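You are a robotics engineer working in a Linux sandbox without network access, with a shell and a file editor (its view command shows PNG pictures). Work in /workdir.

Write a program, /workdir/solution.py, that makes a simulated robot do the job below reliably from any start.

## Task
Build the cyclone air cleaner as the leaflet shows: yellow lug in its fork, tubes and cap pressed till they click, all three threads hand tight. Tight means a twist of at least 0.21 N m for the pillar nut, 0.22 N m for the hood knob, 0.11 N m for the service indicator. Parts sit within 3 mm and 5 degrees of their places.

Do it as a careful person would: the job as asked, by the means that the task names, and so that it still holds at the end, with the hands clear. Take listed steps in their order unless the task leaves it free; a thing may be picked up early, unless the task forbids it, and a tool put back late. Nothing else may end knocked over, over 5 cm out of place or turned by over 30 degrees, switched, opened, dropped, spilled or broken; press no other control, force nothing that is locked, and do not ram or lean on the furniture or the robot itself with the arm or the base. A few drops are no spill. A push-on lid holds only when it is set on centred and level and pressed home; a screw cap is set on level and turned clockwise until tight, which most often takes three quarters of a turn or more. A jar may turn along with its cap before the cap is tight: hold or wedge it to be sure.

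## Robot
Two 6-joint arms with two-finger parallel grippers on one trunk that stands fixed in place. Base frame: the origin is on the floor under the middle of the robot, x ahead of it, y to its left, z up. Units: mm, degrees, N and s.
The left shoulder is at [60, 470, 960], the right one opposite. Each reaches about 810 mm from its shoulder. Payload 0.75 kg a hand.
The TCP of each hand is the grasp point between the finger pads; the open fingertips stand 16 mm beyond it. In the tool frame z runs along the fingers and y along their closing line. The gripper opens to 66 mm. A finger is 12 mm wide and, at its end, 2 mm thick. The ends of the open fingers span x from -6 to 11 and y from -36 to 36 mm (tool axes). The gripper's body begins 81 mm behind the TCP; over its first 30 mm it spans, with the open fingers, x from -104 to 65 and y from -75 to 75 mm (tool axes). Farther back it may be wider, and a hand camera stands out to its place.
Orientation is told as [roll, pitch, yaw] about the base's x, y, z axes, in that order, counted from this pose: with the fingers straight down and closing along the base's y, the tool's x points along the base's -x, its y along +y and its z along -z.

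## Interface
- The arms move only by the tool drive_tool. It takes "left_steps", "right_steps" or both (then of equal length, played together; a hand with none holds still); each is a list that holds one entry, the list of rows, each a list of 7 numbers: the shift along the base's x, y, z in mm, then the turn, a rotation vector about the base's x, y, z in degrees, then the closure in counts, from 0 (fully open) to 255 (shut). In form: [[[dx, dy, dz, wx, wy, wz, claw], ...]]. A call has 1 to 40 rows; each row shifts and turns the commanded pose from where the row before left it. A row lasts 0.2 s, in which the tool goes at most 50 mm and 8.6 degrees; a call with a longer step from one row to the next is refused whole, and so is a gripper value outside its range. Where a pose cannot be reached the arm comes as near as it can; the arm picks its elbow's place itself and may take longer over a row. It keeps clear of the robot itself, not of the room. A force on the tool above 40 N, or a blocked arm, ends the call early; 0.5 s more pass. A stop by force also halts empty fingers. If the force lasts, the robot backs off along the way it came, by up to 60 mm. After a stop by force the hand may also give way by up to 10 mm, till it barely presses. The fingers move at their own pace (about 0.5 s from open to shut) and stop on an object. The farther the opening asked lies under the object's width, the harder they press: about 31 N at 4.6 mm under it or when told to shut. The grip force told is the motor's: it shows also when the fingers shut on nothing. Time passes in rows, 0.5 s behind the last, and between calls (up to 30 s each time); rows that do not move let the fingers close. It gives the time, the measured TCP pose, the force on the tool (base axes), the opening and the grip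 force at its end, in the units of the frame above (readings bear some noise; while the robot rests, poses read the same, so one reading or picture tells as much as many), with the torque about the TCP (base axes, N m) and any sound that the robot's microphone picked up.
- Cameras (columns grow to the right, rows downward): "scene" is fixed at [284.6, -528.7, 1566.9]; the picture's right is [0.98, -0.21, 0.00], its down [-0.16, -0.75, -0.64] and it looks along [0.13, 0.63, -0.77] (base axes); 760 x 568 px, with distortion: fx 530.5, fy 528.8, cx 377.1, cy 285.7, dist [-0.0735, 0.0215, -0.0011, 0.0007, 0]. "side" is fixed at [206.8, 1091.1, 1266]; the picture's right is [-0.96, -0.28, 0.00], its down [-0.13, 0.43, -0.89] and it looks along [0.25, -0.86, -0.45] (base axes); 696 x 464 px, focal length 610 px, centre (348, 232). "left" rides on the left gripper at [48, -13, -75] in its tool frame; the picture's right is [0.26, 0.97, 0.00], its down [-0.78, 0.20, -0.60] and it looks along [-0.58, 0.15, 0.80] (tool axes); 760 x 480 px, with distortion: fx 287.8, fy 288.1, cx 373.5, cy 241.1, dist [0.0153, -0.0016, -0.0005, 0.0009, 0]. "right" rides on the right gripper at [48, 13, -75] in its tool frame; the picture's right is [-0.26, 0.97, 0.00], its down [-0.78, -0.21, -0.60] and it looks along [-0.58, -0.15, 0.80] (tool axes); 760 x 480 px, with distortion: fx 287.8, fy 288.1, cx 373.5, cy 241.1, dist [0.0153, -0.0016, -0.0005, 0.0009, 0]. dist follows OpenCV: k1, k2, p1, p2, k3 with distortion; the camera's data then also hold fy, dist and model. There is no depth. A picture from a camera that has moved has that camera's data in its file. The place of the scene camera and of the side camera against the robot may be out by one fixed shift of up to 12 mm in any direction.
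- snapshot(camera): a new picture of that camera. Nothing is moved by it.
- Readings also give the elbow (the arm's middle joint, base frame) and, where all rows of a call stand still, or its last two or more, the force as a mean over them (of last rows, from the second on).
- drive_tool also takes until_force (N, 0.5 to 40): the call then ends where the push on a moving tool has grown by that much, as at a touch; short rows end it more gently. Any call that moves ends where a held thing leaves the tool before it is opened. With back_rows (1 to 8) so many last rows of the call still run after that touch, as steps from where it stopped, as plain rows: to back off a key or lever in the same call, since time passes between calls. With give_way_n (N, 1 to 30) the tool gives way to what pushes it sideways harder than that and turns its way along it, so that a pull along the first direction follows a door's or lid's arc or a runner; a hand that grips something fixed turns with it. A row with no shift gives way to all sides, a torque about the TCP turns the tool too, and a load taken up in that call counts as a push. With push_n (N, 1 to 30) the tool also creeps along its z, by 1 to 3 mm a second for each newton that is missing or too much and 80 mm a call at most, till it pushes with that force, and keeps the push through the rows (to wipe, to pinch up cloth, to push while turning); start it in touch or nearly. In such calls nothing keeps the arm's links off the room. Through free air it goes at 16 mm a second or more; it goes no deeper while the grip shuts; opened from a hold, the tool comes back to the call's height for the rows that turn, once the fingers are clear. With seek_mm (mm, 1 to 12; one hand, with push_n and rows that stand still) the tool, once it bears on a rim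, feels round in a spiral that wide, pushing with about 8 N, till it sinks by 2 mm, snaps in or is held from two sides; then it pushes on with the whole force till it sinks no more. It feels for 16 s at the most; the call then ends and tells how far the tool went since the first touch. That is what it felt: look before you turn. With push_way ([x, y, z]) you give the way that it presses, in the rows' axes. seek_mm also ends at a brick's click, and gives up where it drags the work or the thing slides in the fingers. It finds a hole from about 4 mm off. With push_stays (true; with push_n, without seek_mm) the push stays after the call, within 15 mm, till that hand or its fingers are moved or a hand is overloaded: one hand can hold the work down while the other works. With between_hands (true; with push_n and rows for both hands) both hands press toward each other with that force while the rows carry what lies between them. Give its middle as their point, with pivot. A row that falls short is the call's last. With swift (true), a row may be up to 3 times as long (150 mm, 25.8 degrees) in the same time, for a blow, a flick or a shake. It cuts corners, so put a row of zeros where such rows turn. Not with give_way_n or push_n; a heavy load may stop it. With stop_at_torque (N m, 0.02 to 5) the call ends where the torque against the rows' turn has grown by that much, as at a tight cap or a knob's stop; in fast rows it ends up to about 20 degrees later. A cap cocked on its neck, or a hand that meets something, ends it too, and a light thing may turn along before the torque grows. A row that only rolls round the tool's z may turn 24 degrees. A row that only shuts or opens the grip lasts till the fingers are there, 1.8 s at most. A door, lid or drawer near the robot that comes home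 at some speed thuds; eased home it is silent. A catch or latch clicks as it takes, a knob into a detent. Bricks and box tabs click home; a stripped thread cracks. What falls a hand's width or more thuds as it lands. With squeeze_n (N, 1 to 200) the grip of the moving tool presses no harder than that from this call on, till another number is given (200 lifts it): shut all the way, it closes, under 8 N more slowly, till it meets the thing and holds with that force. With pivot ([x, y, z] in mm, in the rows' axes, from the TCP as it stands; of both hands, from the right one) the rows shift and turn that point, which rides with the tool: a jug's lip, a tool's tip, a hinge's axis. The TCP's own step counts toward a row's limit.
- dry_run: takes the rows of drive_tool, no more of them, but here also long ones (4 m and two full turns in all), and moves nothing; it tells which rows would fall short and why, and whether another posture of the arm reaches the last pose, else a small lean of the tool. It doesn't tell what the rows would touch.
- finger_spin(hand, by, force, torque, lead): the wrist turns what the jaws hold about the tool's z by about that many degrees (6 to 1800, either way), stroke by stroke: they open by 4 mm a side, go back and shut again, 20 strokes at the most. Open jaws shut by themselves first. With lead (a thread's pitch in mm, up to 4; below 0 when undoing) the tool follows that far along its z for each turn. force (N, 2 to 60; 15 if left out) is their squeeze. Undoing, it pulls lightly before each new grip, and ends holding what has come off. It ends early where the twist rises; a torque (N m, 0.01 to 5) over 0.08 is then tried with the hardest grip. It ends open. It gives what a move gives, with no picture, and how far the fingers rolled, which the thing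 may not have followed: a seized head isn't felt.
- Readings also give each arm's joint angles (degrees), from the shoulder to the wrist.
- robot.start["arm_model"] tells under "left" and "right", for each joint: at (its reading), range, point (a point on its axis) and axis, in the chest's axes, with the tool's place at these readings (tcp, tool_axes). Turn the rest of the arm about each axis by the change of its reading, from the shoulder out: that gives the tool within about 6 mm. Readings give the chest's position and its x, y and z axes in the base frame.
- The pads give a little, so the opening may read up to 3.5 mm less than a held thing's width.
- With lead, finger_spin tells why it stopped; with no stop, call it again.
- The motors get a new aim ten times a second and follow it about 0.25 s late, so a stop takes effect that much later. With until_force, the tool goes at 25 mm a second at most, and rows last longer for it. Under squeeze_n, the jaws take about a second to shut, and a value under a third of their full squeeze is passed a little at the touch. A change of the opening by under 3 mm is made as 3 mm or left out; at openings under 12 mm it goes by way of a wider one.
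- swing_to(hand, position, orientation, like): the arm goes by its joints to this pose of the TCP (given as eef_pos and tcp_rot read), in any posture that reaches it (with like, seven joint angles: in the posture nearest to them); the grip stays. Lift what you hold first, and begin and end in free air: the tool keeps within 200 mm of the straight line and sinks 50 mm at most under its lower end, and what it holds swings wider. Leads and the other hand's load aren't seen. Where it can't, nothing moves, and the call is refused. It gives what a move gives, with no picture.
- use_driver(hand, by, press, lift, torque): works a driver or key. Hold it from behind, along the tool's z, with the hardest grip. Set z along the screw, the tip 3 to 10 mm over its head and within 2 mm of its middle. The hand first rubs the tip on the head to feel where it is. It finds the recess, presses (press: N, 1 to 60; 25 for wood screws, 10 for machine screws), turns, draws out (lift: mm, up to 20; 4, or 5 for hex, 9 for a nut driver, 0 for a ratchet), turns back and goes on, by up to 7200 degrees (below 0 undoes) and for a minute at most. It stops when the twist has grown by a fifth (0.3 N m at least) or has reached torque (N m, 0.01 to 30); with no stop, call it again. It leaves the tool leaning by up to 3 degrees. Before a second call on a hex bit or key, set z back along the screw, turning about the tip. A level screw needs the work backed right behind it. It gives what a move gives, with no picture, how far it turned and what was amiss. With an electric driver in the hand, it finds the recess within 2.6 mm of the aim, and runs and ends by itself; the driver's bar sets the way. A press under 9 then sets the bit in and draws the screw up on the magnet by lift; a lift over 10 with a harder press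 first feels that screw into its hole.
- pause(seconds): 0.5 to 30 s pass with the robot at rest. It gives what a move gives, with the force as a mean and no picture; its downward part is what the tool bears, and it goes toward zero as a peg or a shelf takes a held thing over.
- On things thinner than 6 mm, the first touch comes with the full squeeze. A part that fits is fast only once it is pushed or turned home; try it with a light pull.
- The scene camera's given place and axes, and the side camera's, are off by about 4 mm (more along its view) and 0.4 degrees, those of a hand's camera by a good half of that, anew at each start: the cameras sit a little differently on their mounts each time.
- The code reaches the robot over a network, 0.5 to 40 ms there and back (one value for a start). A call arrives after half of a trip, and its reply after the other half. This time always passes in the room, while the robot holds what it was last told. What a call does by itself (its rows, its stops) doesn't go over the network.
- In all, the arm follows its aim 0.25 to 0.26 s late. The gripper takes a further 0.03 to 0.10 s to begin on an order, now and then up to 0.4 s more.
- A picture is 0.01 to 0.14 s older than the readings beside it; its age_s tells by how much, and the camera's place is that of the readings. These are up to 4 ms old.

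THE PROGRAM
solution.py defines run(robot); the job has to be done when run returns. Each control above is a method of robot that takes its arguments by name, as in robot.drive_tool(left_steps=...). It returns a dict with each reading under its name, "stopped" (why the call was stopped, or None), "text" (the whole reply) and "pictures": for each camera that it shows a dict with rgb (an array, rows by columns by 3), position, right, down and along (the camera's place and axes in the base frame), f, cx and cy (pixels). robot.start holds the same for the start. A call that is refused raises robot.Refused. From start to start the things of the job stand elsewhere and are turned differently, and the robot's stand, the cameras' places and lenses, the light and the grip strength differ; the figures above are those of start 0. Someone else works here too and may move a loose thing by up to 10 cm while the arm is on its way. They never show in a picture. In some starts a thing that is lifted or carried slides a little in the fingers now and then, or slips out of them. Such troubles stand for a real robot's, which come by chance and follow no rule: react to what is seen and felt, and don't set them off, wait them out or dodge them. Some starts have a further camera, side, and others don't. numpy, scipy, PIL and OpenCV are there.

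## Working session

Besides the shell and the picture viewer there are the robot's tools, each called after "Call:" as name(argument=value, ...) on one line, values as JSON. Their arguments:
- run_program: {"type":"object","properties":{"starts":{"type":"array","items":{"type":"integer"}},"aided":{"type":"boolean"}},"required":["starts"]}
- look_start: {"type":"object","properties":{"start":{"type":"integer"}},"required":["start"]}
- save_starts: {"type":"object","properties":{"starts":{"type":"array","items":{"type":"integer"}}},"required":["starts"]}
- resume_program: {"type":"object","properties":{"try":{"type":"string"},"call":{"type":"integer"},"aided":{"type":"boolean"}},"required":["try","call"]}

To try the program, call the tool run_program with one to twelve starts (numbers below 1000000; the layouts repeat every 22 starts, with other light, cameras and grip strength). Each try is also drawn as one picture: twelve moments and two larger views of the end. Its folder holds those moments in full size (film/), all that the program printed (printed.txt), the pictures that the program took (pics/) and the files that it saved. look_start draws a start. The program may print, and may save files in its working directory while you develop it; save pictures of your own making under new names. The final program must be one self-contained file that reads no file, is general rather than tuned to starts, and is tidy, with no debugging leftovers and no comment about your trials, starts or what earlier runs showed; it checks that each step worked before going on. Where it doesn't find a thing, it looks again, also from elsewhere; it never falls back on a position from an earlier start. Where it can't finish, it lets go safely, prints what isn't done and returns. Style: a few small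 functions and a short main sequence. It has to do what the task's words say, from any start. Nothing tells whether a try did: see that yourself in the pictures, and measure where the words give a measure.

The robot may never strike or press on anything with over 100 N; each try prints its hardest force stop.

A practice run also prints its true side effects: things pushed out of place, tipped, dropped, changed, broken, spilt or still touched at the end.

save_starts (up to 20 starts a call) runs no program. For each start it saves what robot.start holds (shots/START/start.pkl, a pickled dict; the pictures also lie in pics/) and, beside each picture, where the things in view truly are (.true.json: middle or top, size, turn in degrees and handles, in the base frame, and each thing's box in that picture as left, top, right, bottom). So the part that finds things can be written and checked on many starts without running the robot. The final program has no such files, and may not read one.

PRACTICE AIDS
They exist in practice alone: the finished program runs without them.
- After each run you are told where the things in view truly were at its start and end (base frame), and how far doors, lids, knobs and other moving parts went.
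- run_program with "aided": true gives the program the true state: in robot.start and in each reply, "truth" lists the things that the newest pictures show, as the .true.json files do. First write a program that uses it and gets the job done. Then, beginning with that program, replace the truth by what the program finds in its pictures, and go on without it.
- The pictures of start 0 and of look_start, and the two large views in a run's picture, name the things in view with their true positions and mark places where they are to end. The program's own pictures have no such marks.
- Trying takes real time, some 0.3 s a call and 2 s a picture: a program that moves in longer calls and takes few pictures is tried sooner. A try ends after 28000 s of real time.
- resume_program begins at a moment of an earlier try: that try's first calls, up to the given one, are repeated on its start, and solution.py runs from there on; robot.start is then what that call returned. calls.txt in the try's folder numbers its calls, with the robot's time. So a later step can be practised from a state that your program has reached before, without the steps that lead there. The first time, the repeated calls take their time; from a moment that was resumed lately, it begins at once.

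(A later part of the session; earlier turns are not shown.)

Call:
run_program(starts=[22,24,26,27,28,30,34,35,39,40,41,47], aided=true)

```text
start 22: the program ran to its end; ended at 1529 s after 1265 calls; force stops 0; side effects: none; picture: runs/048_start22/film.png
truly, at the start (base frame, mm): cleaner canister middle [602.0, 262.0, 794.0], turned 57.0 degrees; safety element middle [514.0, 507.0, 769.0], turned -169.0 degrees; main element middle [487.0, 630.0, 782.0], turned 91.0 degrees; sealing washer middle [394.0, -118.0, 765.0], turned -81.0 degrees; cyclone head middle [647.0, 532.0, 786.0], turned -97.0 degrees; rain hood middle [607.0, -1.0, 758.0], turned -87.0 degrees; pillar nut middle [621.0, -179.0, 751.0], turned -130.0 degrees; hood knob middle [505.0, -251.0, 751.0], turned 6.0 degrees; service indicator middle [330.0, -194.0, 754.0], turned 91.0 degrees; transit cap middle [397.0, -257.0, 747.0], turned 86.0 degrees; swirl tube middle [346.0, 214.0, 752.0], turned -68.0 degrees; swirl tube middle [409.0, 343.0, 752.0], turned -57.0 degrees; swirl tube middle [366.0, 115.0, 752.0], turned 45.0 degrees; swirl tube middle [346.0, 328.0, 752.0], turned -101.0 degrees; swirl tube middle [422.0, 235.0, 753.0], turned 178.0 degrees; swirl tube middle [394.0, 286.0, 753.0], turned 44.0 degrees
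truly, at the end (base frame, mm): cleaner canister middle [518.0, 277.0, 794.0], turned 52.0 degrees; safety element middle [515.0, 279.0, 777.0], turned 164.0 degrees; main element middle [514.0, 279.0, 790.0], turned 40.0 degrees; cyclone head middle [520.0, 277.0, 864.0], turned 51.0 degrees; rain hood middle [516.0, 279.0, 914.0], turned 49.0 degrees; pillar nut middle [515.0, 279.0, 890.0], turned -75.0 degrees; hood knob middle [515.0, 279.0, 943.0], turned 117.0 degrees; service indicator middle [446.0, 190.0, 799.0], turned -120.0 degrees; transit cap middle [583.0, 366.0, 798.0], turned -79.0 degrees; swirl tube middle [499.0, 324.0, 877.0], turned 117.0 degrees; swirl tube middle [562.0, 272.0, 877.0], turned 94.0 degrees; swirl tube middle [486.0, 243.0, 877.0], turned -116.0 degrees; swirl tube middle [470.0, 287.0, 877.0], turned -141.0 degrees; swirl tube middle [546.0, 316.0, 877.0], turned 49.0 degrees; swirl tube middle [533.0, 236.0, 877.0], turned -139.0 degrees
DONE

start 24: the program ran to its end; ended at 1545 s after 1286 calls; force stops 0; side effects: none; picture: runs/048_start24/film.png
truly, at the start (base frame, mm): cleaner canister middle [577.0, 213.0, 794.0], turned 169.0 degrees; safety element middle [336.0, 285.0, 769.0], turned 165.0 degrees; main element middle [412.0, 495.0, 782.0], turned -103.0 degrees; sealing washer middle [383.0, -150.0, 768.0], turned -90.0 degrees; cyclone head middle [614.0, 479.0, 786.0], turned -64.0 degrees; rain hood middle [615.0, -65.0, 758.0], turned -90.0 degrees; pillar nut middle [331.0, -132.0, 750.0], turned -142.0 degrees; hood knob middle [505.0, -313.0, 758.0], turned -3.0 degrees; service indicator middle [382.0, -38.0, 773.0], turned -66.0 degrees; transit cap middle [536.0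, -337.0, 747.0], turned -175.0 degrees; swirl tube middle [479.0, 63.0, 752.0], turned 59.0 degrees; swirl tube middle [326.0, -21.0, 752.0], turned 44.0 degrees; swirl tube middle [617.0, -187.0, 752.0], turned -119.0 degrees; swirl tube middle [591.0, 76.0, 752.0], turned -2.0 degrees; swirl tube middle [313.0, -245.0, 752.0], turned 138.0 degrees; swirl tube middle [382.0, 144.0, 753.0], turned 107.0 degrees
truly, at the end (base frame, mm): cleaner canister middle [448.0, 290.0, 794.0], turned 175.0 degrees; safety element middle [447.0, 286.0, 777.0], turned 147.0 degrees; main element middle [447.0, 287.0, 790.0], turned -129.0 degrees; sealing washer middle [448.0, 287.0, 834.0], turned 81.0 degrees; cyclone head middle [449.0, 292.0, 864.0], turned 175.0 degrees; rain hood middle [447.0, 288.0, 914.0], turned 25.0 degrees; pillar nut middle [447.0, 287.0, 890.0], turned 56.0 degrees; hood knob middle [447.0, 287.0, 943.0], turned 53.0 degrees; service indicator middle [560.0, 277.0, 799.0], turned 99.0 degrees; transit cap middle [338.0, 296.0, 798.0], turned -20.0 degrees; swirl tube middle [468.0, 244.0, 877.0], turned -94.0 degrees; swirl tube middle [475.0, 326.0, 877.0], turned 93.0 degrees; swirl tube middle [401.0, 291.0, 877.0], turned -152.0 degrees; swirl tube middle [421.0, 249.0, 877.0], turned -69.0 degrees; swirl tube middle [428.0, 330.0, 877.0], turned 138.0 degrees; swirl tube middle [495.0, 283.0, 877.0], turned 56.0 degrees
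DONE

start 26: the program ran to its end; ended at 2465 s after 2235 calls; force stops 0; side effects: cy knob is still touched; picture: runs/048_start26/film.png
truly, at the start (base frame, mm): cleaner canister middle [556.0, 197.0, 794.0], turned 135.0 degrees; safety element middle [363.0, 512.0, 769.0], turned -33.0 degrees; main element middle [427.0, 665.0, 782.0], turned -97.0 degrees; sealing washer middle [383.0, -150.0, 768.0], turned -90.0 degrees; cyclone head middle [638.0, 475.0, 786.0], turned 167.0 degrees; rain hood middle [615.0, -65.0, 758.0], turned -90.0 degrees; pillar nut middle [329.0, -300.0, 749.0], turned -92.0 degrees; hood knob middle [616.0, -298.0, 758.0], turned -88.0 degrees; service indicator middle [317.0, -160.0, 754.0], turned 178.0 degrees; transit cap middle [565.0, -291.0, 747.0], turned 11.0 degrees; swirl tube middle [512.0, -166.0, 752.0], turned -26.0 degrees; swirl tube middle [385.0, -93.0, 773.0], turned -112.0 degrees; swirl tube middle [310.0, 218.0, 752.0], turned -177.0 degrees; swirl tube middle [352.0, 278.0, 752.0], turned -115.0 degrees; swirl tube middle [315.0, 142.0, 753.0], turned 27.0 degrees; swirl tube middle [644.0, -185.0, 753.0], turned -101.0 degrees
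truly, at the end (base frame, mm): cleaner canister middle [500.0, 342.0, 794.0], turned 133.0 degrees; safety element middle [498.0, 341.0, 777.0], turned -53.0 degrees; main element middle [498.0, 341.0, 790.0], turned -144.0 degrees; sealing washer middle [497.0, 340.0, 834.0], turned -158.0 degrees; cyclone head middle [502.0, 344.0, 864.0], turned 134.0 degrees; rain hood middle [498.0, 341.0, 914.0], turned 58.0 degrees; pillar nut middle [498.0, 340.0, 890.0], turned 8.0 degrees; hood knob middle [265.0, 524.0, 1066.0], turned -144.0 degrees; service indicator middle [575.0, 258.0, 799.0], turned -152.0 degrees; transit cap middle [422.0, 420.0, 798.0], turned 135.0 degrees; swirl tube middle [453.0, 329.0, 877.0], turned 135.0 degrees; swirl tube middle [545.0, 351.0, 877.0], turned 174.0 degrees; swirl tube middle [531.0, 306.0, 877.0], turned -84.0 degrees; swirl tube middle [512.0, 385.0, 877.0], turned 105.0 degrees; swirl tube middle [486.0, 295.0, 877.0], turned -129.0 degrees; swirl tube middle [466.0, 374.0, 877.0], turned 105.0 degrees
Trouble: the knob does not go in.
Trouble: the knob does not go in.
Trouble: the knob does not go in.
Trouble: the knob does not go in.
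Trouble: the knob does not go in.
Trouble: the knob does not go in.
Trouble: the knob does not go in.
NOT DONE knob
DONE

start 27: the program ran to its end; ended at 3524 s after 1362 calls; force stops 0; side effects: none; picture: runs/048_start27/film.png
truly, at the start (base frame, mm): cleaner canister middle [537.0, 150.0, 794.0], turned -90.0 degrees; safety element middle [399.0, 415.0, 769.0], turned 126.0 degrees; main element middle [377.0, 266.0, 782.0], turned -23.0 degrees; sealing washer middle [383.0, -200.0, 768.0], turned -90.0 degrees; cyclone head middle [630.0, 482.0, 786.0], turned -121.0 degrees; rain hood middle [615.0, -115.0, 758.0], turned -90.0 degrees; pillar nut middle [502.0, -223.0, 750.0], turned 49.0 degrees; hood knob middle [574.0, -314.0, 751.0], turned -13.0 degrees; service indicator middle [327.0, -305.0, 754.0], turned -14.0 degrees; transit cap middle [642.0, -255.0, 747.0], turned -50.0 degrees; swirl tube middle [653.0, 114.0, 752.0], turned 125.0 degrees; swirl tube middle [370.0, 3.0, 752.0], turned -90.0 degrees; swirl tube middle [401.0, 103.0, 752.0], turned -158.0 degrees; swirl tube middle [353.0, 67.0, 752.0], turned -13.0 degrees; swirl tube middle [423.0, 22.0, 753.0], turned -125.0 degrees; swirl tube middle [317.0, -51.0, 753.0], turned 16.0 degrees
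truly, at the end (base frame, mm): cleaner canister middle [467.0, 315.0, 794.0], turned -91.0 degrees; safety element middle [470.0, 315.0, 777.0], turned 118.0 degrees; main element middle [471.0, 315.0, 790.0], turned -10.0 degrees; sealing washer middle [471.0, 316.0, 834.0], turned 142.0 degrees; cyclone head middle [630.0, 482.0, 786.0], turned -121.0 degrees; rain hood middle [615.0, -115.0, 758.0], turned -90.0 degrees; pillar nut middle [486.0, -149.0, 761.0], turned 11.0 degrees; hood knob middle [574.0, -314.0, 751.0], turned -13.0 degrees; service indicator middle [472.0, 428.0, 799.0], turned 121.0 degrees; transit cap middle [468.0, 205.0, 798.0], turned -71.0 degrees; swirl tube middle [506.0, 84.0, 752.0], turned -71.0 degrees; swirl tube middle [370.0, 3.0, 752.0], turned -90.0 degrees; swirl tube middle [401.0, 103.0, 752.0], turned -158.0 degrees; swirl tube middle [353.0, 67.0, 752.0], turned -13.0 degrees; swirl tube middle [490.0, 532.0, 752.0], turned -10.0 degrees; swirl tube middle [317.0, -51.0, 753.0], turned 16.0 degrees
Trouble: the nut can't be picked up.
Trouble: the nut can't be picked up.
Trouble: the nut can't be picked up.
Trouble: the nut can't be picked up.
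Trouble: the nut can't be picked up.
Trouble: the nut can't be picked up.
Trouble: the nut can't be picked up.
NOT DONE nut
GAVE UP

start 28: the program ran to its end; ended at 1882 s after 1605 calls; force stops 1, the hardest at 40 N; side effects: none; picture: runs/048_start28/film.png
truly, at the start (base frame, mm): cleaner canister middle [522.0, 196.0, 794.0], turned -74.0 degrees; safety element middle [420.0, 405.0, 769.0], turned 65.0 degrees; main element middle [434.0, 546.0, 782.0], turned 19.0 degrees; sealing washer middle [333.0, -150.0, 768.0], turned -89.0 degrees; cyclone head middle [615.0, 507.0, 786.0], turned 80.0 degrees; rain hood middle [548.0, -61.0, 758.0], turned -90.0 degrees; pillar nut middle [442.0, 58.0, 752.0], turned -69.0 degrees; hood knob middle [573.0, -243.0, 751.0], turned -20.0 degrees; service indicator middle [481.0, -263.0, 754.0], turned 74.0 degrees; transit cap middle [345.0, -316.0, 747.0], turned 135.0 degrees; swirl tube middle [279.0, -17.0, 752.0], turned -176.0 degrees; swirl tube middle [271.0, 62.0, 752.0], turned -3.0 degrees; swirl tube middle [358.0, 201.0, 752.0], turned -55.0 degrees; swirl tube middle [352.0, 287.0, 752.0], turned -99.0 degrees; swirl tube middle [375.0, 85.0, 752.0], turned -72.0 degrees; swirl tube middle [618.0, -178.0, 753.0], turned 144.0 degrees
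truly, at the end (base frame, mm): cleaner canister middle [480.0, 239.0, 794.0], turned -78.0 degrees; safety element middle [483.0, 240.0, 777.0], turned 47.0 degrees; main element middle [483.0, 239.0, 790.0], turned -19.0 degrees; sealing washer middle [484.0, 240.0, 834.0], turned -75.0 degrees; cyclone head middle [478.0, 238.0, 864.0], turned -79.0 degrees; rain hood middle [483.0, 239.0, 914.0], turned -8.0 degrees; pillar nut middle [483.0, 240.0, 890.0], turned 151.0 degrees; hood knob middle [483.0, 240.0, 943.0], turned -175.0 degrees; service indicator middle [460.0, 351.0, 799.0], turned -23.0 degrees; transit cap middle [505.0, 132.0, 798.0], turned -103.0 degrees; swirl tube middle [474.0, 285.0, 877.0], turned 95.0 degrees; swirl tube middle [448.0, 209.0, 877.0], turned -121.0 degrees; swirl tube middle [519.0, 270.0, 877.0], turned 94.0 degrees; swirl tube middle [492.0, 193.0, 877.0], turned -109.0 degrees; swirl tube middle [528.0, 224.0, 877.0], turned 84.0 degrees; swirl tube middle [439.0, 255.0, 877.0], turned -86.0 degrees
Looking: the indicator slipped out of the fingers.
Trouble: the indicator is not in its place.
Trouble: the tube does not go in.
DONE

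start 30: the program ran to its end; ended at 1607 s after 1334 calls; force stops 0; side effects: none; picture: runs/048_start30/film.png
truly, at the start (base frame, mm): cleaner canister middle [579.0, 225.0, 794.0], turned -74.0 degrees; safety element middle [367.0, 458.0, 769.0], turned 131.0 degrees; main element middle [401.0, 588.0, 782.0], turned 51.0 degrees; sealing washer middle [412.0, -207.0, 760.0], turned -85.0 degrees; cyclone head middle [610.0, 512.0, 786.0], turned -17.0 degrees; rain hood middle [615.0, -65.0, 758.0], turned -90.0 degrees; pillar nut middle [313.0, -2.0, 751.0], turned -166.0 degrees; hood knob middle [606.0, -238.0, 751.0], turned -150.0 degrees; service indicator middle [335.0, -66.0, 754.0], turned 4.0 degrees; transit cap middle [512.0, -315.0, 747.0], turned 106.0 degrees; swirl tube middle [506.0, -16.0, 752.0], turned 16.0 degrees; swirl tube middle [332.0, -119.0, 752.0], turned 173.0 degrees; swirl tube middle [421.0, 78.0, 752.0], turned 35.0 degrees; swirl tube middle [363.0, 159.0, 752.0], turned -131.0 degrees; swirl tube middle [496.0, -131.0, 753.0], turned 165.0 degrees; swirl tube middle [322.0, -214.0, 753.0], turned 94.0 degrees
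truly, at the end (base frame, mm): cleaner canister middle [500.0, 260.0, 794.0], turned -75.0 degrees; safety element middle [503.0, 261.0, 777.0], turned 107.0 degrees; main element middle [504.0, 260.0, 790.0], turned -4.0 degrees; sealing washer middle [504.0, 260.0, 834.0], turned 131.0 degrees; cyclone head middle [498.0, 259.0, 864.0], turned -76.0 degrees; rain hood middle [504.0, 260.0, 914.0], turned 52.0 degrees; pillar nut middle [503.0, 261.0, 890.0], turned 84.0 degrees; hood knob middle [503.0, 261.0, 943.0], turned 90.0 degrees; service indicator middle [475.0, 370.0, 799.0], turned 53.0 degrees; transit cap middle [531.0, 155.0, 798.0], turned -177.0 degrees; swirl tube middle [537.0, 293.0, 877.0], turned 92.0 degrees; swirl tube middle [469.0, 228.0, 877.0], turned -125.0 degrees; swirl tube middle [515.0, 215.0, 877.0], turned -104.0 degrees; swirl tube middle [548.0, 248.0, 877.0], turned 88.0 degrees; swirl tube middle [458.0, 274.0, 877.0], turned 144.0 degrees; swirl tube middle [492.0, 306.0, 877.0], turned 93.0 degrees
DONE

start 34: the program ran to its end; ended at 4456 s after 2654 calls; force stops 0; side effects: cy tube is still touched; cy tube is still touched; picture: runs/048_start34/film.png
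truly, at the start (base frame, mm): cleaner canister middle [567.0, 196.0, 794.0], turned 101.0 degrees; safety element middle [367.0, 411.0, 769.0], turned -49.0 degrees; main element middle [431.0, 537.0, 782.0], turned -25.0 degrees; sealing washer middle [383.0, -150.0, 768.0], turned -90.0 degrees; cyclone head middle [602.0, 481.0, 786.0], turned 14.0 degrees; rain hood middle [593.0, -76.0, 758.0], turned -90.0 degrees; pillar nut middle [447.0, -150.0, 803.0], turned -90.0 degrees; hood knob middle [513.0, -270.0, 751.0], turned 137.0 degrees; service indicator middle [446.0, -294.0, 754.0], turned 165.0 degrees; transit cap middle [527.0, -213.0, 747.0], turned -161.0 degrees; swirl tube middle [375.0, 116.0, 752.0], turned 43.0 degrees; swirl tube middle [325.0, -93.0, 753.0], turned -38.0 degrees; swirl tube middle [386.0, -284.0, 752.0], turned 87.0 degrees; swirl tube middle [419.0, 208.0, 752.0], turned 32.0 degrees; swirl tube middle [603.0, -215.0, 752.0], turned 141.0 degrees; swirl tube middle [388.0, 71.0, 752.0], turned 70.0 degrees
truly, at the end (base frame, mm): cleaner canister middle [511.0, 247.0, 794.0], turned 104.0 degrees; safety element middle [509.0, 246.0, 777.0], turned -67.0 degrees; main element middle [508.0, 246.0, 790.0], turned -48.0 degrees; sealing washer middle [508.0, 246.0, 834.0], turned 59.0 degrees; cyclone head middle [451.0, 300.0, 890.0], turned -114.0 degrees; rain hood middle [593.0, -76.0, 758.0], turned -90.0 degrees; pillar nut middle [508.0, 246.0, 890.0], turned -129.0 degrees; hood knob middle [513.0, -270.0, 751.0], turned 137.0 degrees; service indicator middle [536.0, 137.0, 799.0], turned -124.0 degrees; transit cap middle [481.0, 353.0, 798.0], turned 10.0 degrees; swirl tube middle [455.0, 330.0, 929.0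], turned 109.0 degrees; swirl tube middle [411.0, 326.0, 912.0], turned 150.0 degrees; swirl tube middle [389.0, -61.0, 770.0], turned 13.0 degrees; swirl tube middle [491.0, 318.0, 891.0], turned -127.0 degrees; swirl tube middle [603.0, -215.0, 752.0], turned 141.0 degrees; swirl tube middle [483.0, 299.0, 859.0], turned -6.0 degrees
Trouble: the tube slipped out of the fingers.
Trouble: the tube slipped out of the fingers.
Trouble: the tube slipped out of the fingers.
Trouble: the tube slipped out of the fingers.
Trouble: the tube can't be picked up.
Trouble: the tube can't be picked up.
Trouble: the tube missed its seat.
NOT DONE tube
GAVE UP

start 35: the program ran to its end; ended at 1920 s after 1474 calls; force stops 0; side effects: none; picture: runs/048_start35/film.png
truly, at the start (base frame, mm): cleaner canister middle [600.0, 209.0, 794.0], turned 129.0 degrees; safety element middle [365.0, 405.0, 769.0], turned -82.0 degrees; main element middle [405.0, 604.0, 782.0], turned -167.0 degrees; sealing washer middle [383.0, -150.0, 768.0], turned -90.0 degrees; cyclone head middle [640.0, 574.0, 786.0], turned -27.0 degrees; rain hood middle [597.0, -67.0, 758.0], turned -90.0 degrees; pillar nut middle [412.0, -303.0, 751.0], turned -171.0 degrees; hood knob middle [318.0, -30.0, 751.0], turned 39.0 degrees; service indicator middle [352.0, -276.0, 754.0], turned 12.0 degrees; transit cap middle [522.0, -240.0, 747.0], turned -65.0 degrees; swirl tube middle [316.0, 54.0, 752.0], turned -89.0 degrees; swirl tube middle [597.0, -272.0, 752.0], turned 110.0 degrees; swirl tube middle [401.0, 127.0, 752.0], turned 134.0 degrees; swirl tube middle [409.0, 294.0, 752.0], turned 116.0 degrees; swirl tube middle [623.0, -193.0, 753.0], turned -72.0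 degrees; swirl tube middle [391.0, 53.0, 752.0], turned -86.0 degrees
truly, at the end (base frame, mm): cleaner canister middle [520.0, 390.0, 794.0], turned 130.0 degrees; safety element middle [517.0, 389.0, 777.0], turned -83.0 degrees; main element middle [517.0, 389.0, 790.0], turned 150.0 degrees; sealing washer middle [489.0, 168.0, 742.0], turned 63.0 degrees; cyclone head middle [522.0, 392.0, 864.0], turned 130.0 degrees; rain hood middle [518.0, 388.0, 914.0], turned -1.0 degrees; pillar nut middle [517.0, 389.0, 891.0], turned 91.0 degrees; hood knob middle [517.0, 388.0, 943.0], turned 72.0 degrees; service indicator middle [590.0, 302.0, 799.0], turned -157.0 degrees; transit cap middle [447.0, 473.0, 798.0], turned -95.0 degrees; swirl tube middle [548.0, 353.0, 877.0], turned -78.0 degrees; swirl tube middle [472.0, 381.0, 877.0], turned -131.0 degrees; swirl tube middle [564.0, 397.0, 877.0], turned 105.0 degrees; swirl tube middle [534.0, 433.0, 877.0], turned 103.0 degrees; swirl tube middle [488.0, 425.0, 877.0], turned 153.0 degrees; swirl tube middle [502.0, 345.0, 877.0], turned -99.0 degrees
Trouble: the indicator slipped out of the fingers.
Trouble: the nut missed its seat.
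DONE

start 39: the program ran to its end; ended at 1664 s after 1400 calls; force stops 1, the hardest at 40 N; side effects: none; picture: runs/048_start39/film.png
truly, at the start (base frame, mm): cleaner canister middle [532.0, 265.0, 794.0], turned -89.0 degrees; safety element middle [363.0, 316.0, 769.0], turned 3.0 degrees; main element middle [336.0, 607.0, 782.0], turned -118.0 degrees; sealing washer middle [333.0, -150.0, 768.0], turned -90.0 degrees; cyclone head middle [605.0, 543.0, 786.0], turned -169.0 degrees; rain hood middle [560.0, -47.0, 758.0], turned -90.0 degrees; pillar nut middle [281.0, -101.0, 751.0], turned 156.0 degrees; hood knob middle [385.0, -317.0, 766.0], turned 95.0 degrees; service indicator middle [479.0, -305.0, 754.0], turned -124.0 degrees; transit cap middle [367.0, -320.0, 747.0], turned 138.0 degrees; swirl tube middle [355.0, 224.0, 752.0], turned -109.0 degrees; swirl tube middle [532.0, -211.0, 752.0], turned -120.0 degrees; swirl tube middle [452.0, -204.0, 752.0], turned 8.0 degrees; swirl tube middle [301.0, 58.0, 752.0], turned 79.0 degrees; swirl tube middle [655.0, 119.0, 752.0], turned -119.0 degrees; swirl tube middle [286.0, -265.0, 752.0], turned 149.0 degrees
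truly, at the end (base frame, mm): cleaner canister middle [472.0, 326.0, 794.0], turned -92.0 degrees; safety element middle [475.0, 326.0, 777.0], turned -7.0 degrees; main element middle [475.0, 327.0, 790.0], turned -171.0 degrees; sealing washer middle [475.0, 327.0, 834.0], turned 4.0 degrees; cyclone head middle [470.0, 326.0, 864.0], turned -93.0 degrees; rain hood middle [475.0, 326.0, 914.0], turned 21.0 degrees; pillar nut middle [475.0, 326.0, 890.0], turned 10.0 degrees; hood knob middle [475.0, 326.0, 943.0], turned 124.0 degrees; service indicator middle [479.0, 439.0, 799.0], turned 8.0 degrees; transit cap middle [471.0, 216.0, 798.0], turned 136.0 degrees; swirl tube middle [515.0, 300.0, 877.0], turned -69.0 degrees; swirl tube middle [436.0, 351.0, 877.0], turned 162.0 degrees; swirl tube middle [434.0, 304.0, 877.0], turned -128.0 degrees; swirl tube middle [517.0, 347.0, 877.0], turned 79.0 degrees; swirl tube middle [473.0, 279.0, 877.0], turned -91.0 degrees; swirl tube middle [478.0, 373.0, 877.0], turned 120.0 degrees
Trouble: the tube is not in its place.
DONE

start 40: the program ran to its end; ended at 1681 s after 1411 calls; force stops 0; side effects: none; picture: runs/048_start40/film.png
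truly, at the start (base frame, mm): cleaner canister middle [604.0, 131.0, 794.0], turned 76.0 degrees; safety element middle [386.0, 254.0, 769.0], turned 74.0 degrees; main element middle [431.0, 470.0, 782.0], turned 94.0 degrees; sealing washer middle [434.0, -307.0, 760.0], turned -92.0 degrees; cyclone head middle [603.0, 413.0, 786.0], turned -101.0 degrees; rain hood middle [612.0, -177.0, 758.0], turned -88.0 degrees; pillar nut middle [559.0, -368.0, 751.0], turned -170.0 degrees; hood knob middle [623.0, -309.0, 751.0], turned 138.0 degrees; service indicator middle [367.0, -44.0, 754.0], turned 75.0 degrees; transit cap middle [577.0, -306.0, 747.0], turned 11.0 degrees; swirl tube middle [349.0, 70.0, 752.0], turned -159.0 degrees; swirl tube middle [392.0, -386.0, 752.0], turned -152.0 degrees; swirl tube middle [368.0, 142.0, 752.0], turned 56.0 degrees; swirl tube middle [422.0, 108.0, 752.0], turned 102.0 degrees; swirl tube middle [330.0, -239.0, 753.0], turned 168.0 degrees; swirl tube middle [456.0, -389.0, 753.0], turned 3.0 degrees
truly, at the end (base frame, mm): cleaner canister middle [477.0, 198.0, 794.0], turned 71.0 degrees; safety element middle [474.0, 199.0, 777.0], turned 69.0 degrees; main element middle [473.0, 199.0, 790.0], turned 58.0 degrees; sealing washer middle [473.0, 199.0, 834.0], turned -175.0 degrees; cyclone head middle [480.0, 197.0, 864.0], turned 70.0 degrees; rain hood middle [474.0, 199.0, 914.0], turned -91.0 degrees; pillar nut middle [474.0, 199.0, 890.0], turned 92.0 degrees; hood knob middle [474.0, 199.0, 943.0], turned -118.0 degrees; service indicator middle [437.0, 92.0, 799.0], turned -173.0 degrees; transit cap middle [511.0, 303.0, 798.0], turned 36.0 degrees; swirl tube middle [505.0, 163.0, 877.0], turned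 -107.0 degrees; swirl tube middle [429.0, 190.0, 877.0], turned -148.0 degrees; swirl tube middle [459.0, 154.0, 877.0], turned -117.0 degrees; swirl tube middle [521.0, 207.0, 877.0], turned 83.0 degrees; swirl tube middle [491.0, 243.0, 877.0], turned 58.0 degrees; swirl tube middle [445.0, 234.0, 877.0], turned 134.0 degrees
DONE

start 41: the program ran to its end; ended at 1599 s after 1336 calls; force stops 0; side effects: none; picture: runs/048_start41/film.png
truly, at the start (base frame, mm): cleaner canister middle [541.0, 172.0, 794.0], turned 1.0 degrees; safety element middle [383.0, 315.0, 769.0], turned 134.0 degrees; main element middle [510.0, 559.0, 782.0], turned -169.0 degrees; sealing washer middle [383.0, -250.0, 768.0], turned -98.0 degrees; cyclone head middle [550.0, 395.0, 786.0], turned -81.0 degrees; rain hood middle [615.0, -165.0, 758.0], turned -90.0 degrees; pillar nut middle [476.0, -361.0, 760.0], turned -71.0 degrees; hood knob middle [517.0, -32.0, 751.0], turned 77.0 degrees; service indicator middle [422.0, -398.0, 754.0], turned -54.0 degrees; transit cap middle [565.0, -295.0, 747.0], turned 11.0 degrees; swirl tube middle [411.0, 14.0, 752.0], turned -67.0 degrees; swirl tube middle [328.0, 178.0, 752.0], turned 41.0 degrees; swirl tube middle [561.0, -387.0, 752.0], turned -145.0 degrees; swirl tube middle [615.0, -369.0, 752.0], turned 94.0 degrees; swirl tube middle [614.0, -38.0, 753.0], turned 154.0 degrees; swirl tube middle [502.0, -88.0, 752.0], turned -5.0 degrees
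truly, at the end (base frame, mm): cleaner canister middle [453.0, 196.0, 794.0], turned 0.0 degrees; safety element middle [453.0, 199.0, 777.0], turned 133.0 degrees; main element middle [453.0, 200.0, 790.0], turned 150.0 degrees; sealing washer middle [452.0, 199.0, 834.0], turned 47.0 degrees; cyclone head middle [453.0, 193.0, 864.0], turned 0.0 degrees; rain hood middle [453.0, 198.0, 914.0], turned 84.0 degrees; pillar nut middle [453.0, 199.0, 890.0], turned -68.0 degrees; hood knob middle [453.0, 199.0, 943.0], turned 8.0 degrees; service indicator middle [340.0, 200.0, 799.0], turned -119.0 degrees; transit cap middle [563.0, 199.0, 798.0], turned 109.0 degrees; swirl tube middle [500.0, 198.0, 877.0], turned 82.0 degrees; swirl tube middle [476.0, 158.0, 877.0], turned -99.0 degrees; swirl tube middle [406.0, 198.0, 877.0], turned -147.0 degrees; swirl tube middle [430.0, 239.0, 877.0], turned 132.0 degrees; swirl tube middle [477.0, 239.0, 877.0], turned 48.0 degrees; swirl tube middle [429.0, 158.0, 877.0], turned -63.0 degrees
DONE

start 47: the program ran to its end; ended at 2547 s after 1862 calls; force stops 0; side effects: none; picture: runs/048_start47/film.png
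truly, at the start (base frame, mm): cleaner canister middle [621.0, 195.0, 794.0], turned -88.0 degrees; safety element middle [453.0, 316.0, 769.0], turned -60.0 degrees; main element middle [441.0, 619.0, 782.0], turned 173.0 degrees; sealing washer middle [446.0, -90.0, 760.0], turned -74.0 degrees; cyclone head middle [636.0, 464.0, 786.0], turned 85.0 degrees; rain hood middle [665.0, -65.0, 758.0], turned -90.0 degrees; pillar nut middle [502.0, -293.0, 751.0], turned 2.0 degrees; hood knob middle [580.0, -301.0, 751.0], turned 72.0 degrees; service indicator middle [497.0, -153.0, 773.0], turned -13.0 degrees; transit cap middle [659.0, -220.0, 747.0], turned 31.0 degrees; swirl tube middle [374.0, 18.0, 752.0], turned -142.0 degrees; swirl tube middle [434.0, 189.0, 752.0], turned -104.0 degrees; swirl tube middle [422.0, 127.0, 752.0], turned 45.0 degrees; swirl tube middle [369.0, 86.0, 752.0], turned 67.0 degrees; swirl tube middle [582.0, -5.0, 752.0], turned -5.0 degrees; swirl tube middle [479.0, 134.0, 753.0], turned -114.0 degrees
truly, at the end (base frame, mm): cleaner canister middle [508.0, 259.0, 794.0], turned -93.0 degrees; safety element middle [511.0, 259.0, 777.0], turned -66.0 degrees; main element middle [512.0, 258.0, 790.0], turned 134.0 degrees; sealing washer middle [512.0, 258.0, 834.0], turned 10.0 degrees; cyclone head middle [507.0, 258.0, 864.0], turned -93.0 degrees; rain hood middle [512.0, 258.0, 914.0], turned 35.0 degrees; pillar nut middle [511.0, 258.0, 890.0], turned 41.0 degrees; hood knob middle [511.0, 258.0, 943.0], turned 6.0 degrees; service indicator middle [517.0, 371.0, 799.0], turned -121.0 degrees; transit cap middle [506.0, 149.0, 798.0], turned 104.0 degrees; swirl tube middle [514.0, 305.0, 877.0], turned 55.0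 degrees; swirl tube middle [553.0, 279.0, 877.0], turned 91.0 degrees; swirl tube middle [470.0, 236.0, 877.0], turned -109.0 degrees; swirl tube middle [509.0, 211.0, 877.0], turned -100.0 degrees; swirl tube middle [472.0, 283.0, 877.0], turned -68.0 degrees; swirl tube middle [551.0, 233.0, 877.0], turned -136.0 degrees
Trouble: the nut slipped out of the fingers.
Trouble: the nut can't be picked up.
DONE
```

```bash
cd /workdir/dev; ls; wc -l src/*; cat /tmp/find.txt | tail -40; cat tr.sh
```

```text
an1.py
an2.py
an3.py
an4.py
an5.py
build.sh
c0.py
cache
cam.py
col.py
dbg.py
dims.py
e.py
e1.py
e2.py
e3.py
e4.py
ed.py
final.py
fit1.py
fit2.py
fit3.py
fit4.py
job.py
kin.py
lg.py
lib.py
m0.py
m1.py
m2.py
many.py
meas.py
mk.py
off.py
par.sh
plot.py
rv.py
selv.py
sfm.py
src
src_old1
src_old2
src_old3
stats.py
sv.py
t1.py
t2.py
t3.py
t_cal.py
t_dbg.py
t_dbg2.py
t_find.py
t_flip.py
t_head.py
t_ins.py
t_ins0.py
t_nut.py
t_plan.py
t_q.py
t_take.py
t_tube.py
t_why.py
t_x.py
top.py
tr.sh
x1.py
x2.py
x3.py
x4.py
x5.py
x6.py
x_ind.py
x_knob.py
x_nut.py
x_nut2.py
x_seek.py
xlib.py
  138 src/10_geometry.py
  145 src/20_shapes.py
  170 src/30_vision.py
  165 src/40_arm.py
   86 src/50_calibrate.py
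  183 src/55_find.py
  245 src/60_bench.py
  189 src/70_plan.py
  114 src/75_handle.py
  143 src/77_fetch.py
  279 src/80_job.py
 1857 total
0 115s lev 737.7 rms 0.8  rac 73 can 56 hea 59 mai 56 hoo 69 saf 49 cap 60 nut 49 ind 57 was 61 kno 65 tub 47 17 lug 6.6
1 868s lev 738.8 rms 1.1  rac 60 can 54 hea 61 mai 50 hoo 72 saf 53 cap 71 nut 40 ind 41 was 71 kno 57 tub 32 17 lug 6.4
2 201s lev 740.4 rms 0.8  rac 65 can 59 hea 58 mai 56 hoo 70 saf 50 cap 49 nut 42 ind 55 was 66 kno 50 tub 40 17 lug 7.7
3 138s lev 738.1 rms 1.2  rac 67 can 57 hea 52 mai 59 hoo 67 saf 54 cap 71 nut 40 ind 50 was 58 kno 50 tub 36 17 lug 1.3
4 115s lev 740.4 rms 1.1  rac 71 can 60 hea 59 mai 50 hoo 70 saf 49 cap 60 nut 34 ind 55 was 68 kno 49 tub 39 17 lug 3.0
5 126s lev 740.9 rms 1.6  rac 60 can 51 hea 50 mai 49 hoo 69 saf 51 cap 73 nut 39 ind 49 was 60 kno 57 tub 32 17 lug 5.0
6 160s lev 741.3 rms 1.3  rac 56 can 57 hea 59 mai 58 hoo 69 saf 52 cap 50 nut 38 ind 51 was 57 kno 55 tub 40 17 lug 3.0
7 222s lev 742.5 rms 1.5  rac 60 can 54 hea 50 mai 52 hoo 71 saf 46 cap 70 nut 49 ind 51 was 70 kno 54 tub 37 17 lug 2.4
8 253s lev 743.0 rms 1.0  rac 72 can 51 hea 54 mai 50 hoo 70 saf 47 cap 56 nut 41 ind 48 was 76 kno 64 tub 40 17 lug 4.7
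9 249s lev 740.2 rms 1.0  rac 62 can 53 hea 56 mai 46 hoo 68 saf 47 cap 59 nut 37 ind 48 was 61 kno 54 tub 31 17 lug 4.4
10 229s lev 741.4 rms 1.2  rac 68 can 55 hea 56 mai 51 hoo 67 saf 47 cap 68 nut 42 ind 52 was 72 kno 61 tub 31 17 lug 4.5
11 213s lev 741.4 rms 1.4  rac 66 can 53 hea 60 mai 54 hoo 71 saf 49 cap 62 nut 0 ERR431 ind 61 was 60 kno 52 tub 42 17 lug 3.2
12 244s lev 739.0 rms 1.0  rac 73 can 61 hea 56 mai 55 hoo 69 saf 57 cap 60 nut 34 ind 60 was 67 kno 57 tub 40 17 lug 4.9
13 178s lev 741.5 rms 1.4  rac 73 can 56 hea 58 mai 50 hoo 77 saf 51 cap 62 nut 39 ind 60 was 67 kno 47 tub 41 17 lug 5.6
14 162s lev 740.6 rms 1.2  rac 59 can 53 hea 53 mai 57 hoo 72 saf 52 cap 60 nut 52 ind 51 was 48 kno 73 tub 39 17 lug 0.5
15 169s lev 738.3 rms 0.9  rac 76 can 61 hea 60 mai 55 hoo 76 saf 48 cap 54 nut 47 ind 58 was 75 kno 71 tub 42 17 lug 2.1
16 173s lev 736.0 rms 1.2  rac 62 can 58 hea 57 mai 53 hoo 71 saf 49 cap 68 nut 45 ind 60 was 72 kno 62 tub 47 17 lug 5.6
17 155s lev 740.3 rms 1.3  rac 67 can 59 hea 62 mai 56 hoo 68 saf 45 cap 36 nut 45 ind 62 was 62 kno 58 tub 44 17 lug 3.7
18 161s lev 738.0 rms 1.0  rac 75 can 60 hea 58 mai 45 hoo 78 saf 44 cap 62 nut 43 ind 63 was 73 kno 68 tub 45 17 lug 6.4
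19 150s lev 740.2 rms 1.1  rac 75 can 51 hea 55 mai 54 hoo 77 saf 45 cap 62 nut 42 ind 64 was 67 kno 66 tub 41 17 lug 4.6
20 139s lev 743.6 rms 1.4  rac 64 can 53 hea 53 mai 51 hoo 74 saf 43 cap 62 nut 36 ind 48 was 59 kno 45 tub 37 17 lug 3.7
21 169s lev 739.6 rms 1.0  rac 72 can 47 hea 55 mai 50 hoo 71 saf 48 cap 66 nut 43 ind 54 was 72 kno 66 tub 34 17 lug 1.5
#!/bin/bash
# tr.sh run : the trace without routine calls
grep -v '^   #.*gap [0-9.]* *$' /workdir/runs/${1/_/_start}${3-*}/trace.txt | grep -v ' view \|squeeze_n.: [0-9]*} $' | sed 's/  */ /g; s/\[ /[/g; s/\.0\b//g; s/TRUE canister.*//' | cut -c1-${2:-260}
```

```bash
cd /workdir/dev; cat src/80_job.py
```

```text
# ---------------------------------------------------------------- fitting the parts

@dataclass
class Thread:
    """Its length, its pitch, and the twist that counts as tight (N m)."""
    length: float
    pitch: float
    tight: float


@dataclass
class Step:
    """A part's seat over the canister's foot, the height from which it is lowered into it, how far the hand may lean
    meanwhile, and the part by which the seat is found."""
    kind: str
    at: tuple
    above: float
    lean: float
    base: str = "canister"
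    clicks: bool = False
    thread: Thread = None

    def seat(self, bench):
        canister = bench.part("canister")
        base = next((part for part in bench.fitted if part.kind == self.base), canister).pose
        return shift(*base[:2, 3], canister.pose[2, 3]) @ turn("z", bearing(base[:, 0])) @ shift(self.at)


STEPS = [Step("cap", (110.5, 0, 50.5), 16, 45, clicks=True),
         Step("indicator", (-112.5, 0, 40), 12, 90, thread=Thread(4, 1, 0.11)),
         Step("safety element", (0, 0, 7.5), 108, 30),
         Step("main element", (0, 0, 7.5), 108, 30),
         Step("washer", (0, 0, 92), 22, 38),
         Step("nut", (0, 0, 104.5), 17, 0, thread=Thread(7.5, 1.25, 0.21)),
         Step("head", (0, 0, 78), 132, 30),
         *(Step("tube", (*at, 114), 18, 90, "head", clicks=True) for at in TUBE_HOLES),
         Step("hood", (0, 0, 155), 55, 30, "head"),
         Step("knob", (0, 0, 198.3), 17, 0, "hood", thread=Thread(7, 1.25, 0.22))]
# Where to try a part that catches on something: shifts in x and y, and a turn.
SEEK = [(0, 0, 0), (-0.7, 0.4, 2.5), (-1.5, 0, -2.5), (0, 1.5, 5), (0, -1.5, -5), (1.5, 0, 0),
        (-2, -2, -2.5), (-2, 2, 2.5), (2, 2, 7.5), (2, -2, -7.5), (-3.5, 0, 0), (3.5, 0, 0), (0, 3.5, 0), (0, -3.5, 0)]


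def order_tubes(bench):
    """Fill the head's holes from the farthest to the nearest, so that the hand need not reach over fitted tubes."""
    eye = apply(inv(bench.part("canister").pose), shoulder(bench.left.side))[0]
    bench.steps = sorted(STEPS, key=lambda step: (list(HOLDS).index(step.kind), -norm(step.at - eye)))


def lower(arm, goal, above):
    """Lower the held part until something bears it; returns its height over the goal."""
    arm.settle(shift(above * UP) @ goal @ inv(arm.grasp))
    for wanted in np.arange(above - 4, -13, -4):
        went = arm.glide(shift(wanted * UP) @ goal @ inv(arm.grasp), 4)
        height = (arm.pose @ arm.grasp - goal)[2, 3]
        if not went or (arm.force[2] > 6.5 and height > wanted + 1.5) or (wanted < -2 and height > wanted + 3):
            break
    note('  lowered', between(goal, arm.pose @ arm.grasp), 'wanted %.0f' % wanted, arm.force, arm.gap)  # DEV
    if height < -5:
        raise Trouble(f"the {arm.held.kind} missed its seat")
    return height


def press_home(arm):
    """Press down harder and harder; tells whether it clicked."""
    height = arm.pose[2, 3]
    for force in range(14, 57, 6):
        if "snap" in arm.heard or arm.force[2] > 31 or arm.pose[2, 3] < height - 5:
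            break
        arm.press(force)
    note('  pressed', force, arm.force, '%.1f' % (arm.pose[2, 3] - height), arm.heard)  # DEV
    arm.swing(arm.q)
    return "snap" in arm.heard


def poke(bench, part):
    """Press a part home with the tips of the shut fingers; tells whether it clicked."""
    arm = bench.left
    poses = shift(part.pose[:3, 3] + part.height * UP) @ SPINS @ DOWN @ shift(-PAD[0], 0, -FINGER[0, 0])
    pose = poses[pose_cost(bench, arm, poses, 0, part).argmin()]
    arm.grip(0)
    bench.travel(arm, shift(30 * UP) @ pose)
    arm.settle(shift(6 * UP) @ pose)
    for depth in (3, 7, 11):
        if arm.force[2] < 5:
            arm.glide(shift(-depth * UP) @ pose, 3)
    clicked = press_home(arm)
    arm.glide(shift(40 * UP) @ pose, 10)
    arm.grip(66)
    return clicked


def catches(arm):
    """Give the held part a first turn, and tell by a light pull whether its thread has caught."""
    arm.roll(min(arm.q[5] + 160, 240))
    height = arm.pose[2, 3]
    arm.press(-14)
    caught = arm.pose[2, 3] < height + 2.5
    note('  catch %.1f' % (arm.pose[2, 3] - height), arm.force)  # DEV
    arm.swing(arm.q)
    return caught


def has_gone_in(bench, step, height):
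    """Whether the lowered part is down in its seat: the head with its lug in the fork, a nut with its thread caught."""
    arm = bench.left
    if height > (5.5 if step.thread or step.kind == "tube" else 3.5):
        return False
    if step.kind == "head":
        check_hand(bench, arm, arm.look())
        return abs(between(step.seat(bench), arm.held.pose)[5]) < 8
    return step.lean > 0 or catches(arm)


def insert(bench, step, goal):
    """Carry the held part to its seat and set it in; where it catches on something, try a little to the side."""
    arm, base, above = bench.left, bench.part(step.base), step.above
    goal = inv(step.seat(bench)) @ goal
    view = bring(bench, arm, shift(above * UP) @ step.seat(bench) @ goal)
    for tries, quality in ((SEEK[:6], 0.42), (SEEK, 0.25)):
        bench.follow(base, [view], quality)
        for x, y, yaw in tries:
            height = lower(arm, shift(x, y, 0) @ step.seat(bench) @ goal @ turn("z", yaw), above)
            if has_gone_in(bench, step, height):
                return
            above = min(height + 6, step.above + 10)
            arm.glide(shift(6 * UP) @ arm.pose)
            check_hand(bench, arm, arm.look())
    raise Trouble(f"the {step.kind} does not go in")


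def regrip(bench, part):
    """Wind the wrist back over a part on its thread, look where exactly it is, and grip it without leaning on it."""
    arm, grip = bench.left, shift(UP) @ pinch(part.kind, 0)
    grip = SPINS[abs(inverse(arm.side, part.pose @ SPINS @ grip)[0][:, 5] - 155).argmin()] @ grip
    arm.grip(opening(part, grip) + 4)
    if norm(arm.pose[:3, 3] - (part.pose @ grip)[:3, 3]) > 15:
        bench.travel(arm, shift(45 * UP) @ part.pose @ grip)
    arm.swing(inverse(arm.side, shift(7 * UP) @ part.pose @ grip)[0])
    if not bench.follow(part, [arm.look()], 0.2):
        raise Trouble(f"the {part.kind} is not under the hand")
    arm.settle(part.pose @ grip, 1.3, 10)
    arm.grip(0, squeeze_n=200)
    if abs(arm.gap - grip_width(part, grip)) > 6:
        raise Trouble(f"the {part.kind} is not between the fingers")
    arm.swing(arm.q)


def is_tight(twists, thread):
    """Whether the last twists show a firm stop, or a lasting one that has taken well over the twist asked for."""
    return twists[-1] > 0.4 or (min(twists[-8:]) > 0.12 and max(twists[-8:]) > thread.tight + 0.08)


def screw(bench, part, step):
    """Turn a part clockwise, stroke by stroke, until it stands still under more than the twist that is asked for."""
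    arm, thread, twists = bench.left, step.thread, [0]
    for _ in range(22):
        regrip(bench, part)
        wound, first = arm.q[5], len(twists)
        while arm.q[5] > -140 and sum(twist > 0.12 for twist in twists[first:]) < 10:
            if not arm.roll(8 if max(twists[-2:]) > 0.1 else 24):
                break
            twists.append(arm.twist)
            if is_tight(twists, thread):
                note('  tight', *['%d' % (100 * t) for t in twists[first:]], arm.force, arm.gap, arm.heard)  # DEV
                part.pose[2, 3] = step.seat(bench)[2, 3] - thread.length
                return draw_back(arm, HOLDS[part.kind].width + 15)
        note('  stroke', *['%d' % (100 * t) for t in twists[first:]], arm.force, arm.gap, arm.heard, true(part.kind, part.middle))  # DEV
        sunk = thread.pitch * (wound - arm.q[5]) / 360
        part.pose[2, 3] = max(part.pose[2, 3] - sunk, step.seat(bench)[2, 3] - thread.length)
    raise Trouble(f"the {part.kind} does not get tight")


def has_clicked(bench, step):
    return step.clicks and "snap" in bench.left.heard


def is_seated(bench, part, step):
    """Look at the assembly, and tell whether the part sits in its place, as far down its thread as it was turned."""
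    sunk = np.clip((step.seat(bench) - part.pose)[2, 3], 0, step.thread.length if step.thread else 0)
    believed, part.pose = part.pose, shift(-sunk * UP) @ step.seat(bench)
    for count in (2, 4):
        views, others = bench.look_at(part, count, 180 + part.size, bench.left), bench.others(part)
        bench.follow(bench.part(step.base), views, 0.25)
        part.pose = shift(-sunk * UP) @ step.seat(bench)
        guesses = [rightly_turned(part, views, others)]
        if step.clicks and not has_clicked(bench, step):
            guesses += look_alikes(Part(part.kind, shift(12 * UP) @ part.pose))
        seen = max((fit(guess, views, others, (4, 4, 1, 0.3, 0.3, 4), reaches=(5, 3, 2, 1)) for guess in guesses),
                   key=lambda fitted: fitted.quality)
        off = between(part.pose, seen.pose)
        note('SEATED?', tell(seen), off, true(part.kind, seen.middle))  # DEV
        if seen.quality > 0.25 and norm(off[:2]) < 8 and off[2] < 4 and abs(off[5]) < 8:
            part.pose, part.quality = moved(part.pose, off * [1, 1, 0, 0, 0, 1]), seen.quality
            return True
    if not has_clicked(bench, step):
        part.pose, part.quality = (seen.pose, seen.quality) if seen.quality > 0.45 else (believed, 0)
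    return has_clicked(bench, step)


def place(bench, step):
    """Fetch a part and set it in; one that slips on the way in may be in its place all the same."""
    arm, move = bench.left, fetch(bench, step)
    arm.heard = ""
    try:
        insert(bench, step, move.goal)
        if step.clicks:
            press_home(arm)
        let_go(arm)
    except Trouble as trouble:
        if arm.held or norm((move.part.pose - step.seat(bench))[:2, 3]) > 30:
            raise
        print(f"Looking: {trouble}.")
    bench.fitted.append(move.part)


def fasten(bench, part, step):
    """Press a part in its place till it clicks, or screw it tight."""
    if step.clicks and not has_clicked(bench, step) and not poke(bench, part):
        raise Trouble(f"the {step.kind} has not clicked")
    if step.thread:
        screw(bench, part, step)
        if not is_seated(bench, part, step):
            raise Trouble(f"the {step.kind} is not screwed down")


def build(bench, number):
    """Do a step of the leaflet, going on from where an earlier attempt has left its part."""
    step = bench.steps[number]
    if len(bench.fitted) == number:
        place(bench, step)
    part = bench.fitted[number]
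    if not is_seated(bench, part, step):
        bench.fitted.remove(part)
        raise Trouble(f"the {step.kind} is not in its place")
    fasten(bench, part, step)


def free_hands(bench):
    for arm in bench.arms:
        if arm.held:
            put_aside(bench, arm)
        elif arm.claw:
            draw_back(arm, arm.gap + 12)


def persist(action, bench, *arguments):
    """Do something; after trouble, free the hands, find what was lost and try again. Tells whether it got done."""
    for _ in range(7):
        try:
            free_hands(bench)
            for part in bench.parts:
                if not part.quality:
                    bench.search(part)
            action(bench, *arguments)
            return True
        except Trouble as trouble:
            print(f"Trouble: {trouble}.")
            note('TROUBLE', trouble)  # DEV
    return False


def run(robot):
    bench, undone = Bench(robot), []
    bench.survey()
    persist(pull_closer, bench)
    order_tubes(bench)
    persist(gather, bench)
    for number, step in enumerate(bench.steps):
        if len(bench.fitted) < number or not persist(build, bench, number):
            undone.append(step.kind)
    with suppress(Trouble):
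        free_hands(bench)
    for arm in bench.arms:
        with suppress(Trouble):
            bench.go_home(arm)
    print(f"Not done: {', '.join(undone)}." if undone else "The air cleaner is built.")
```

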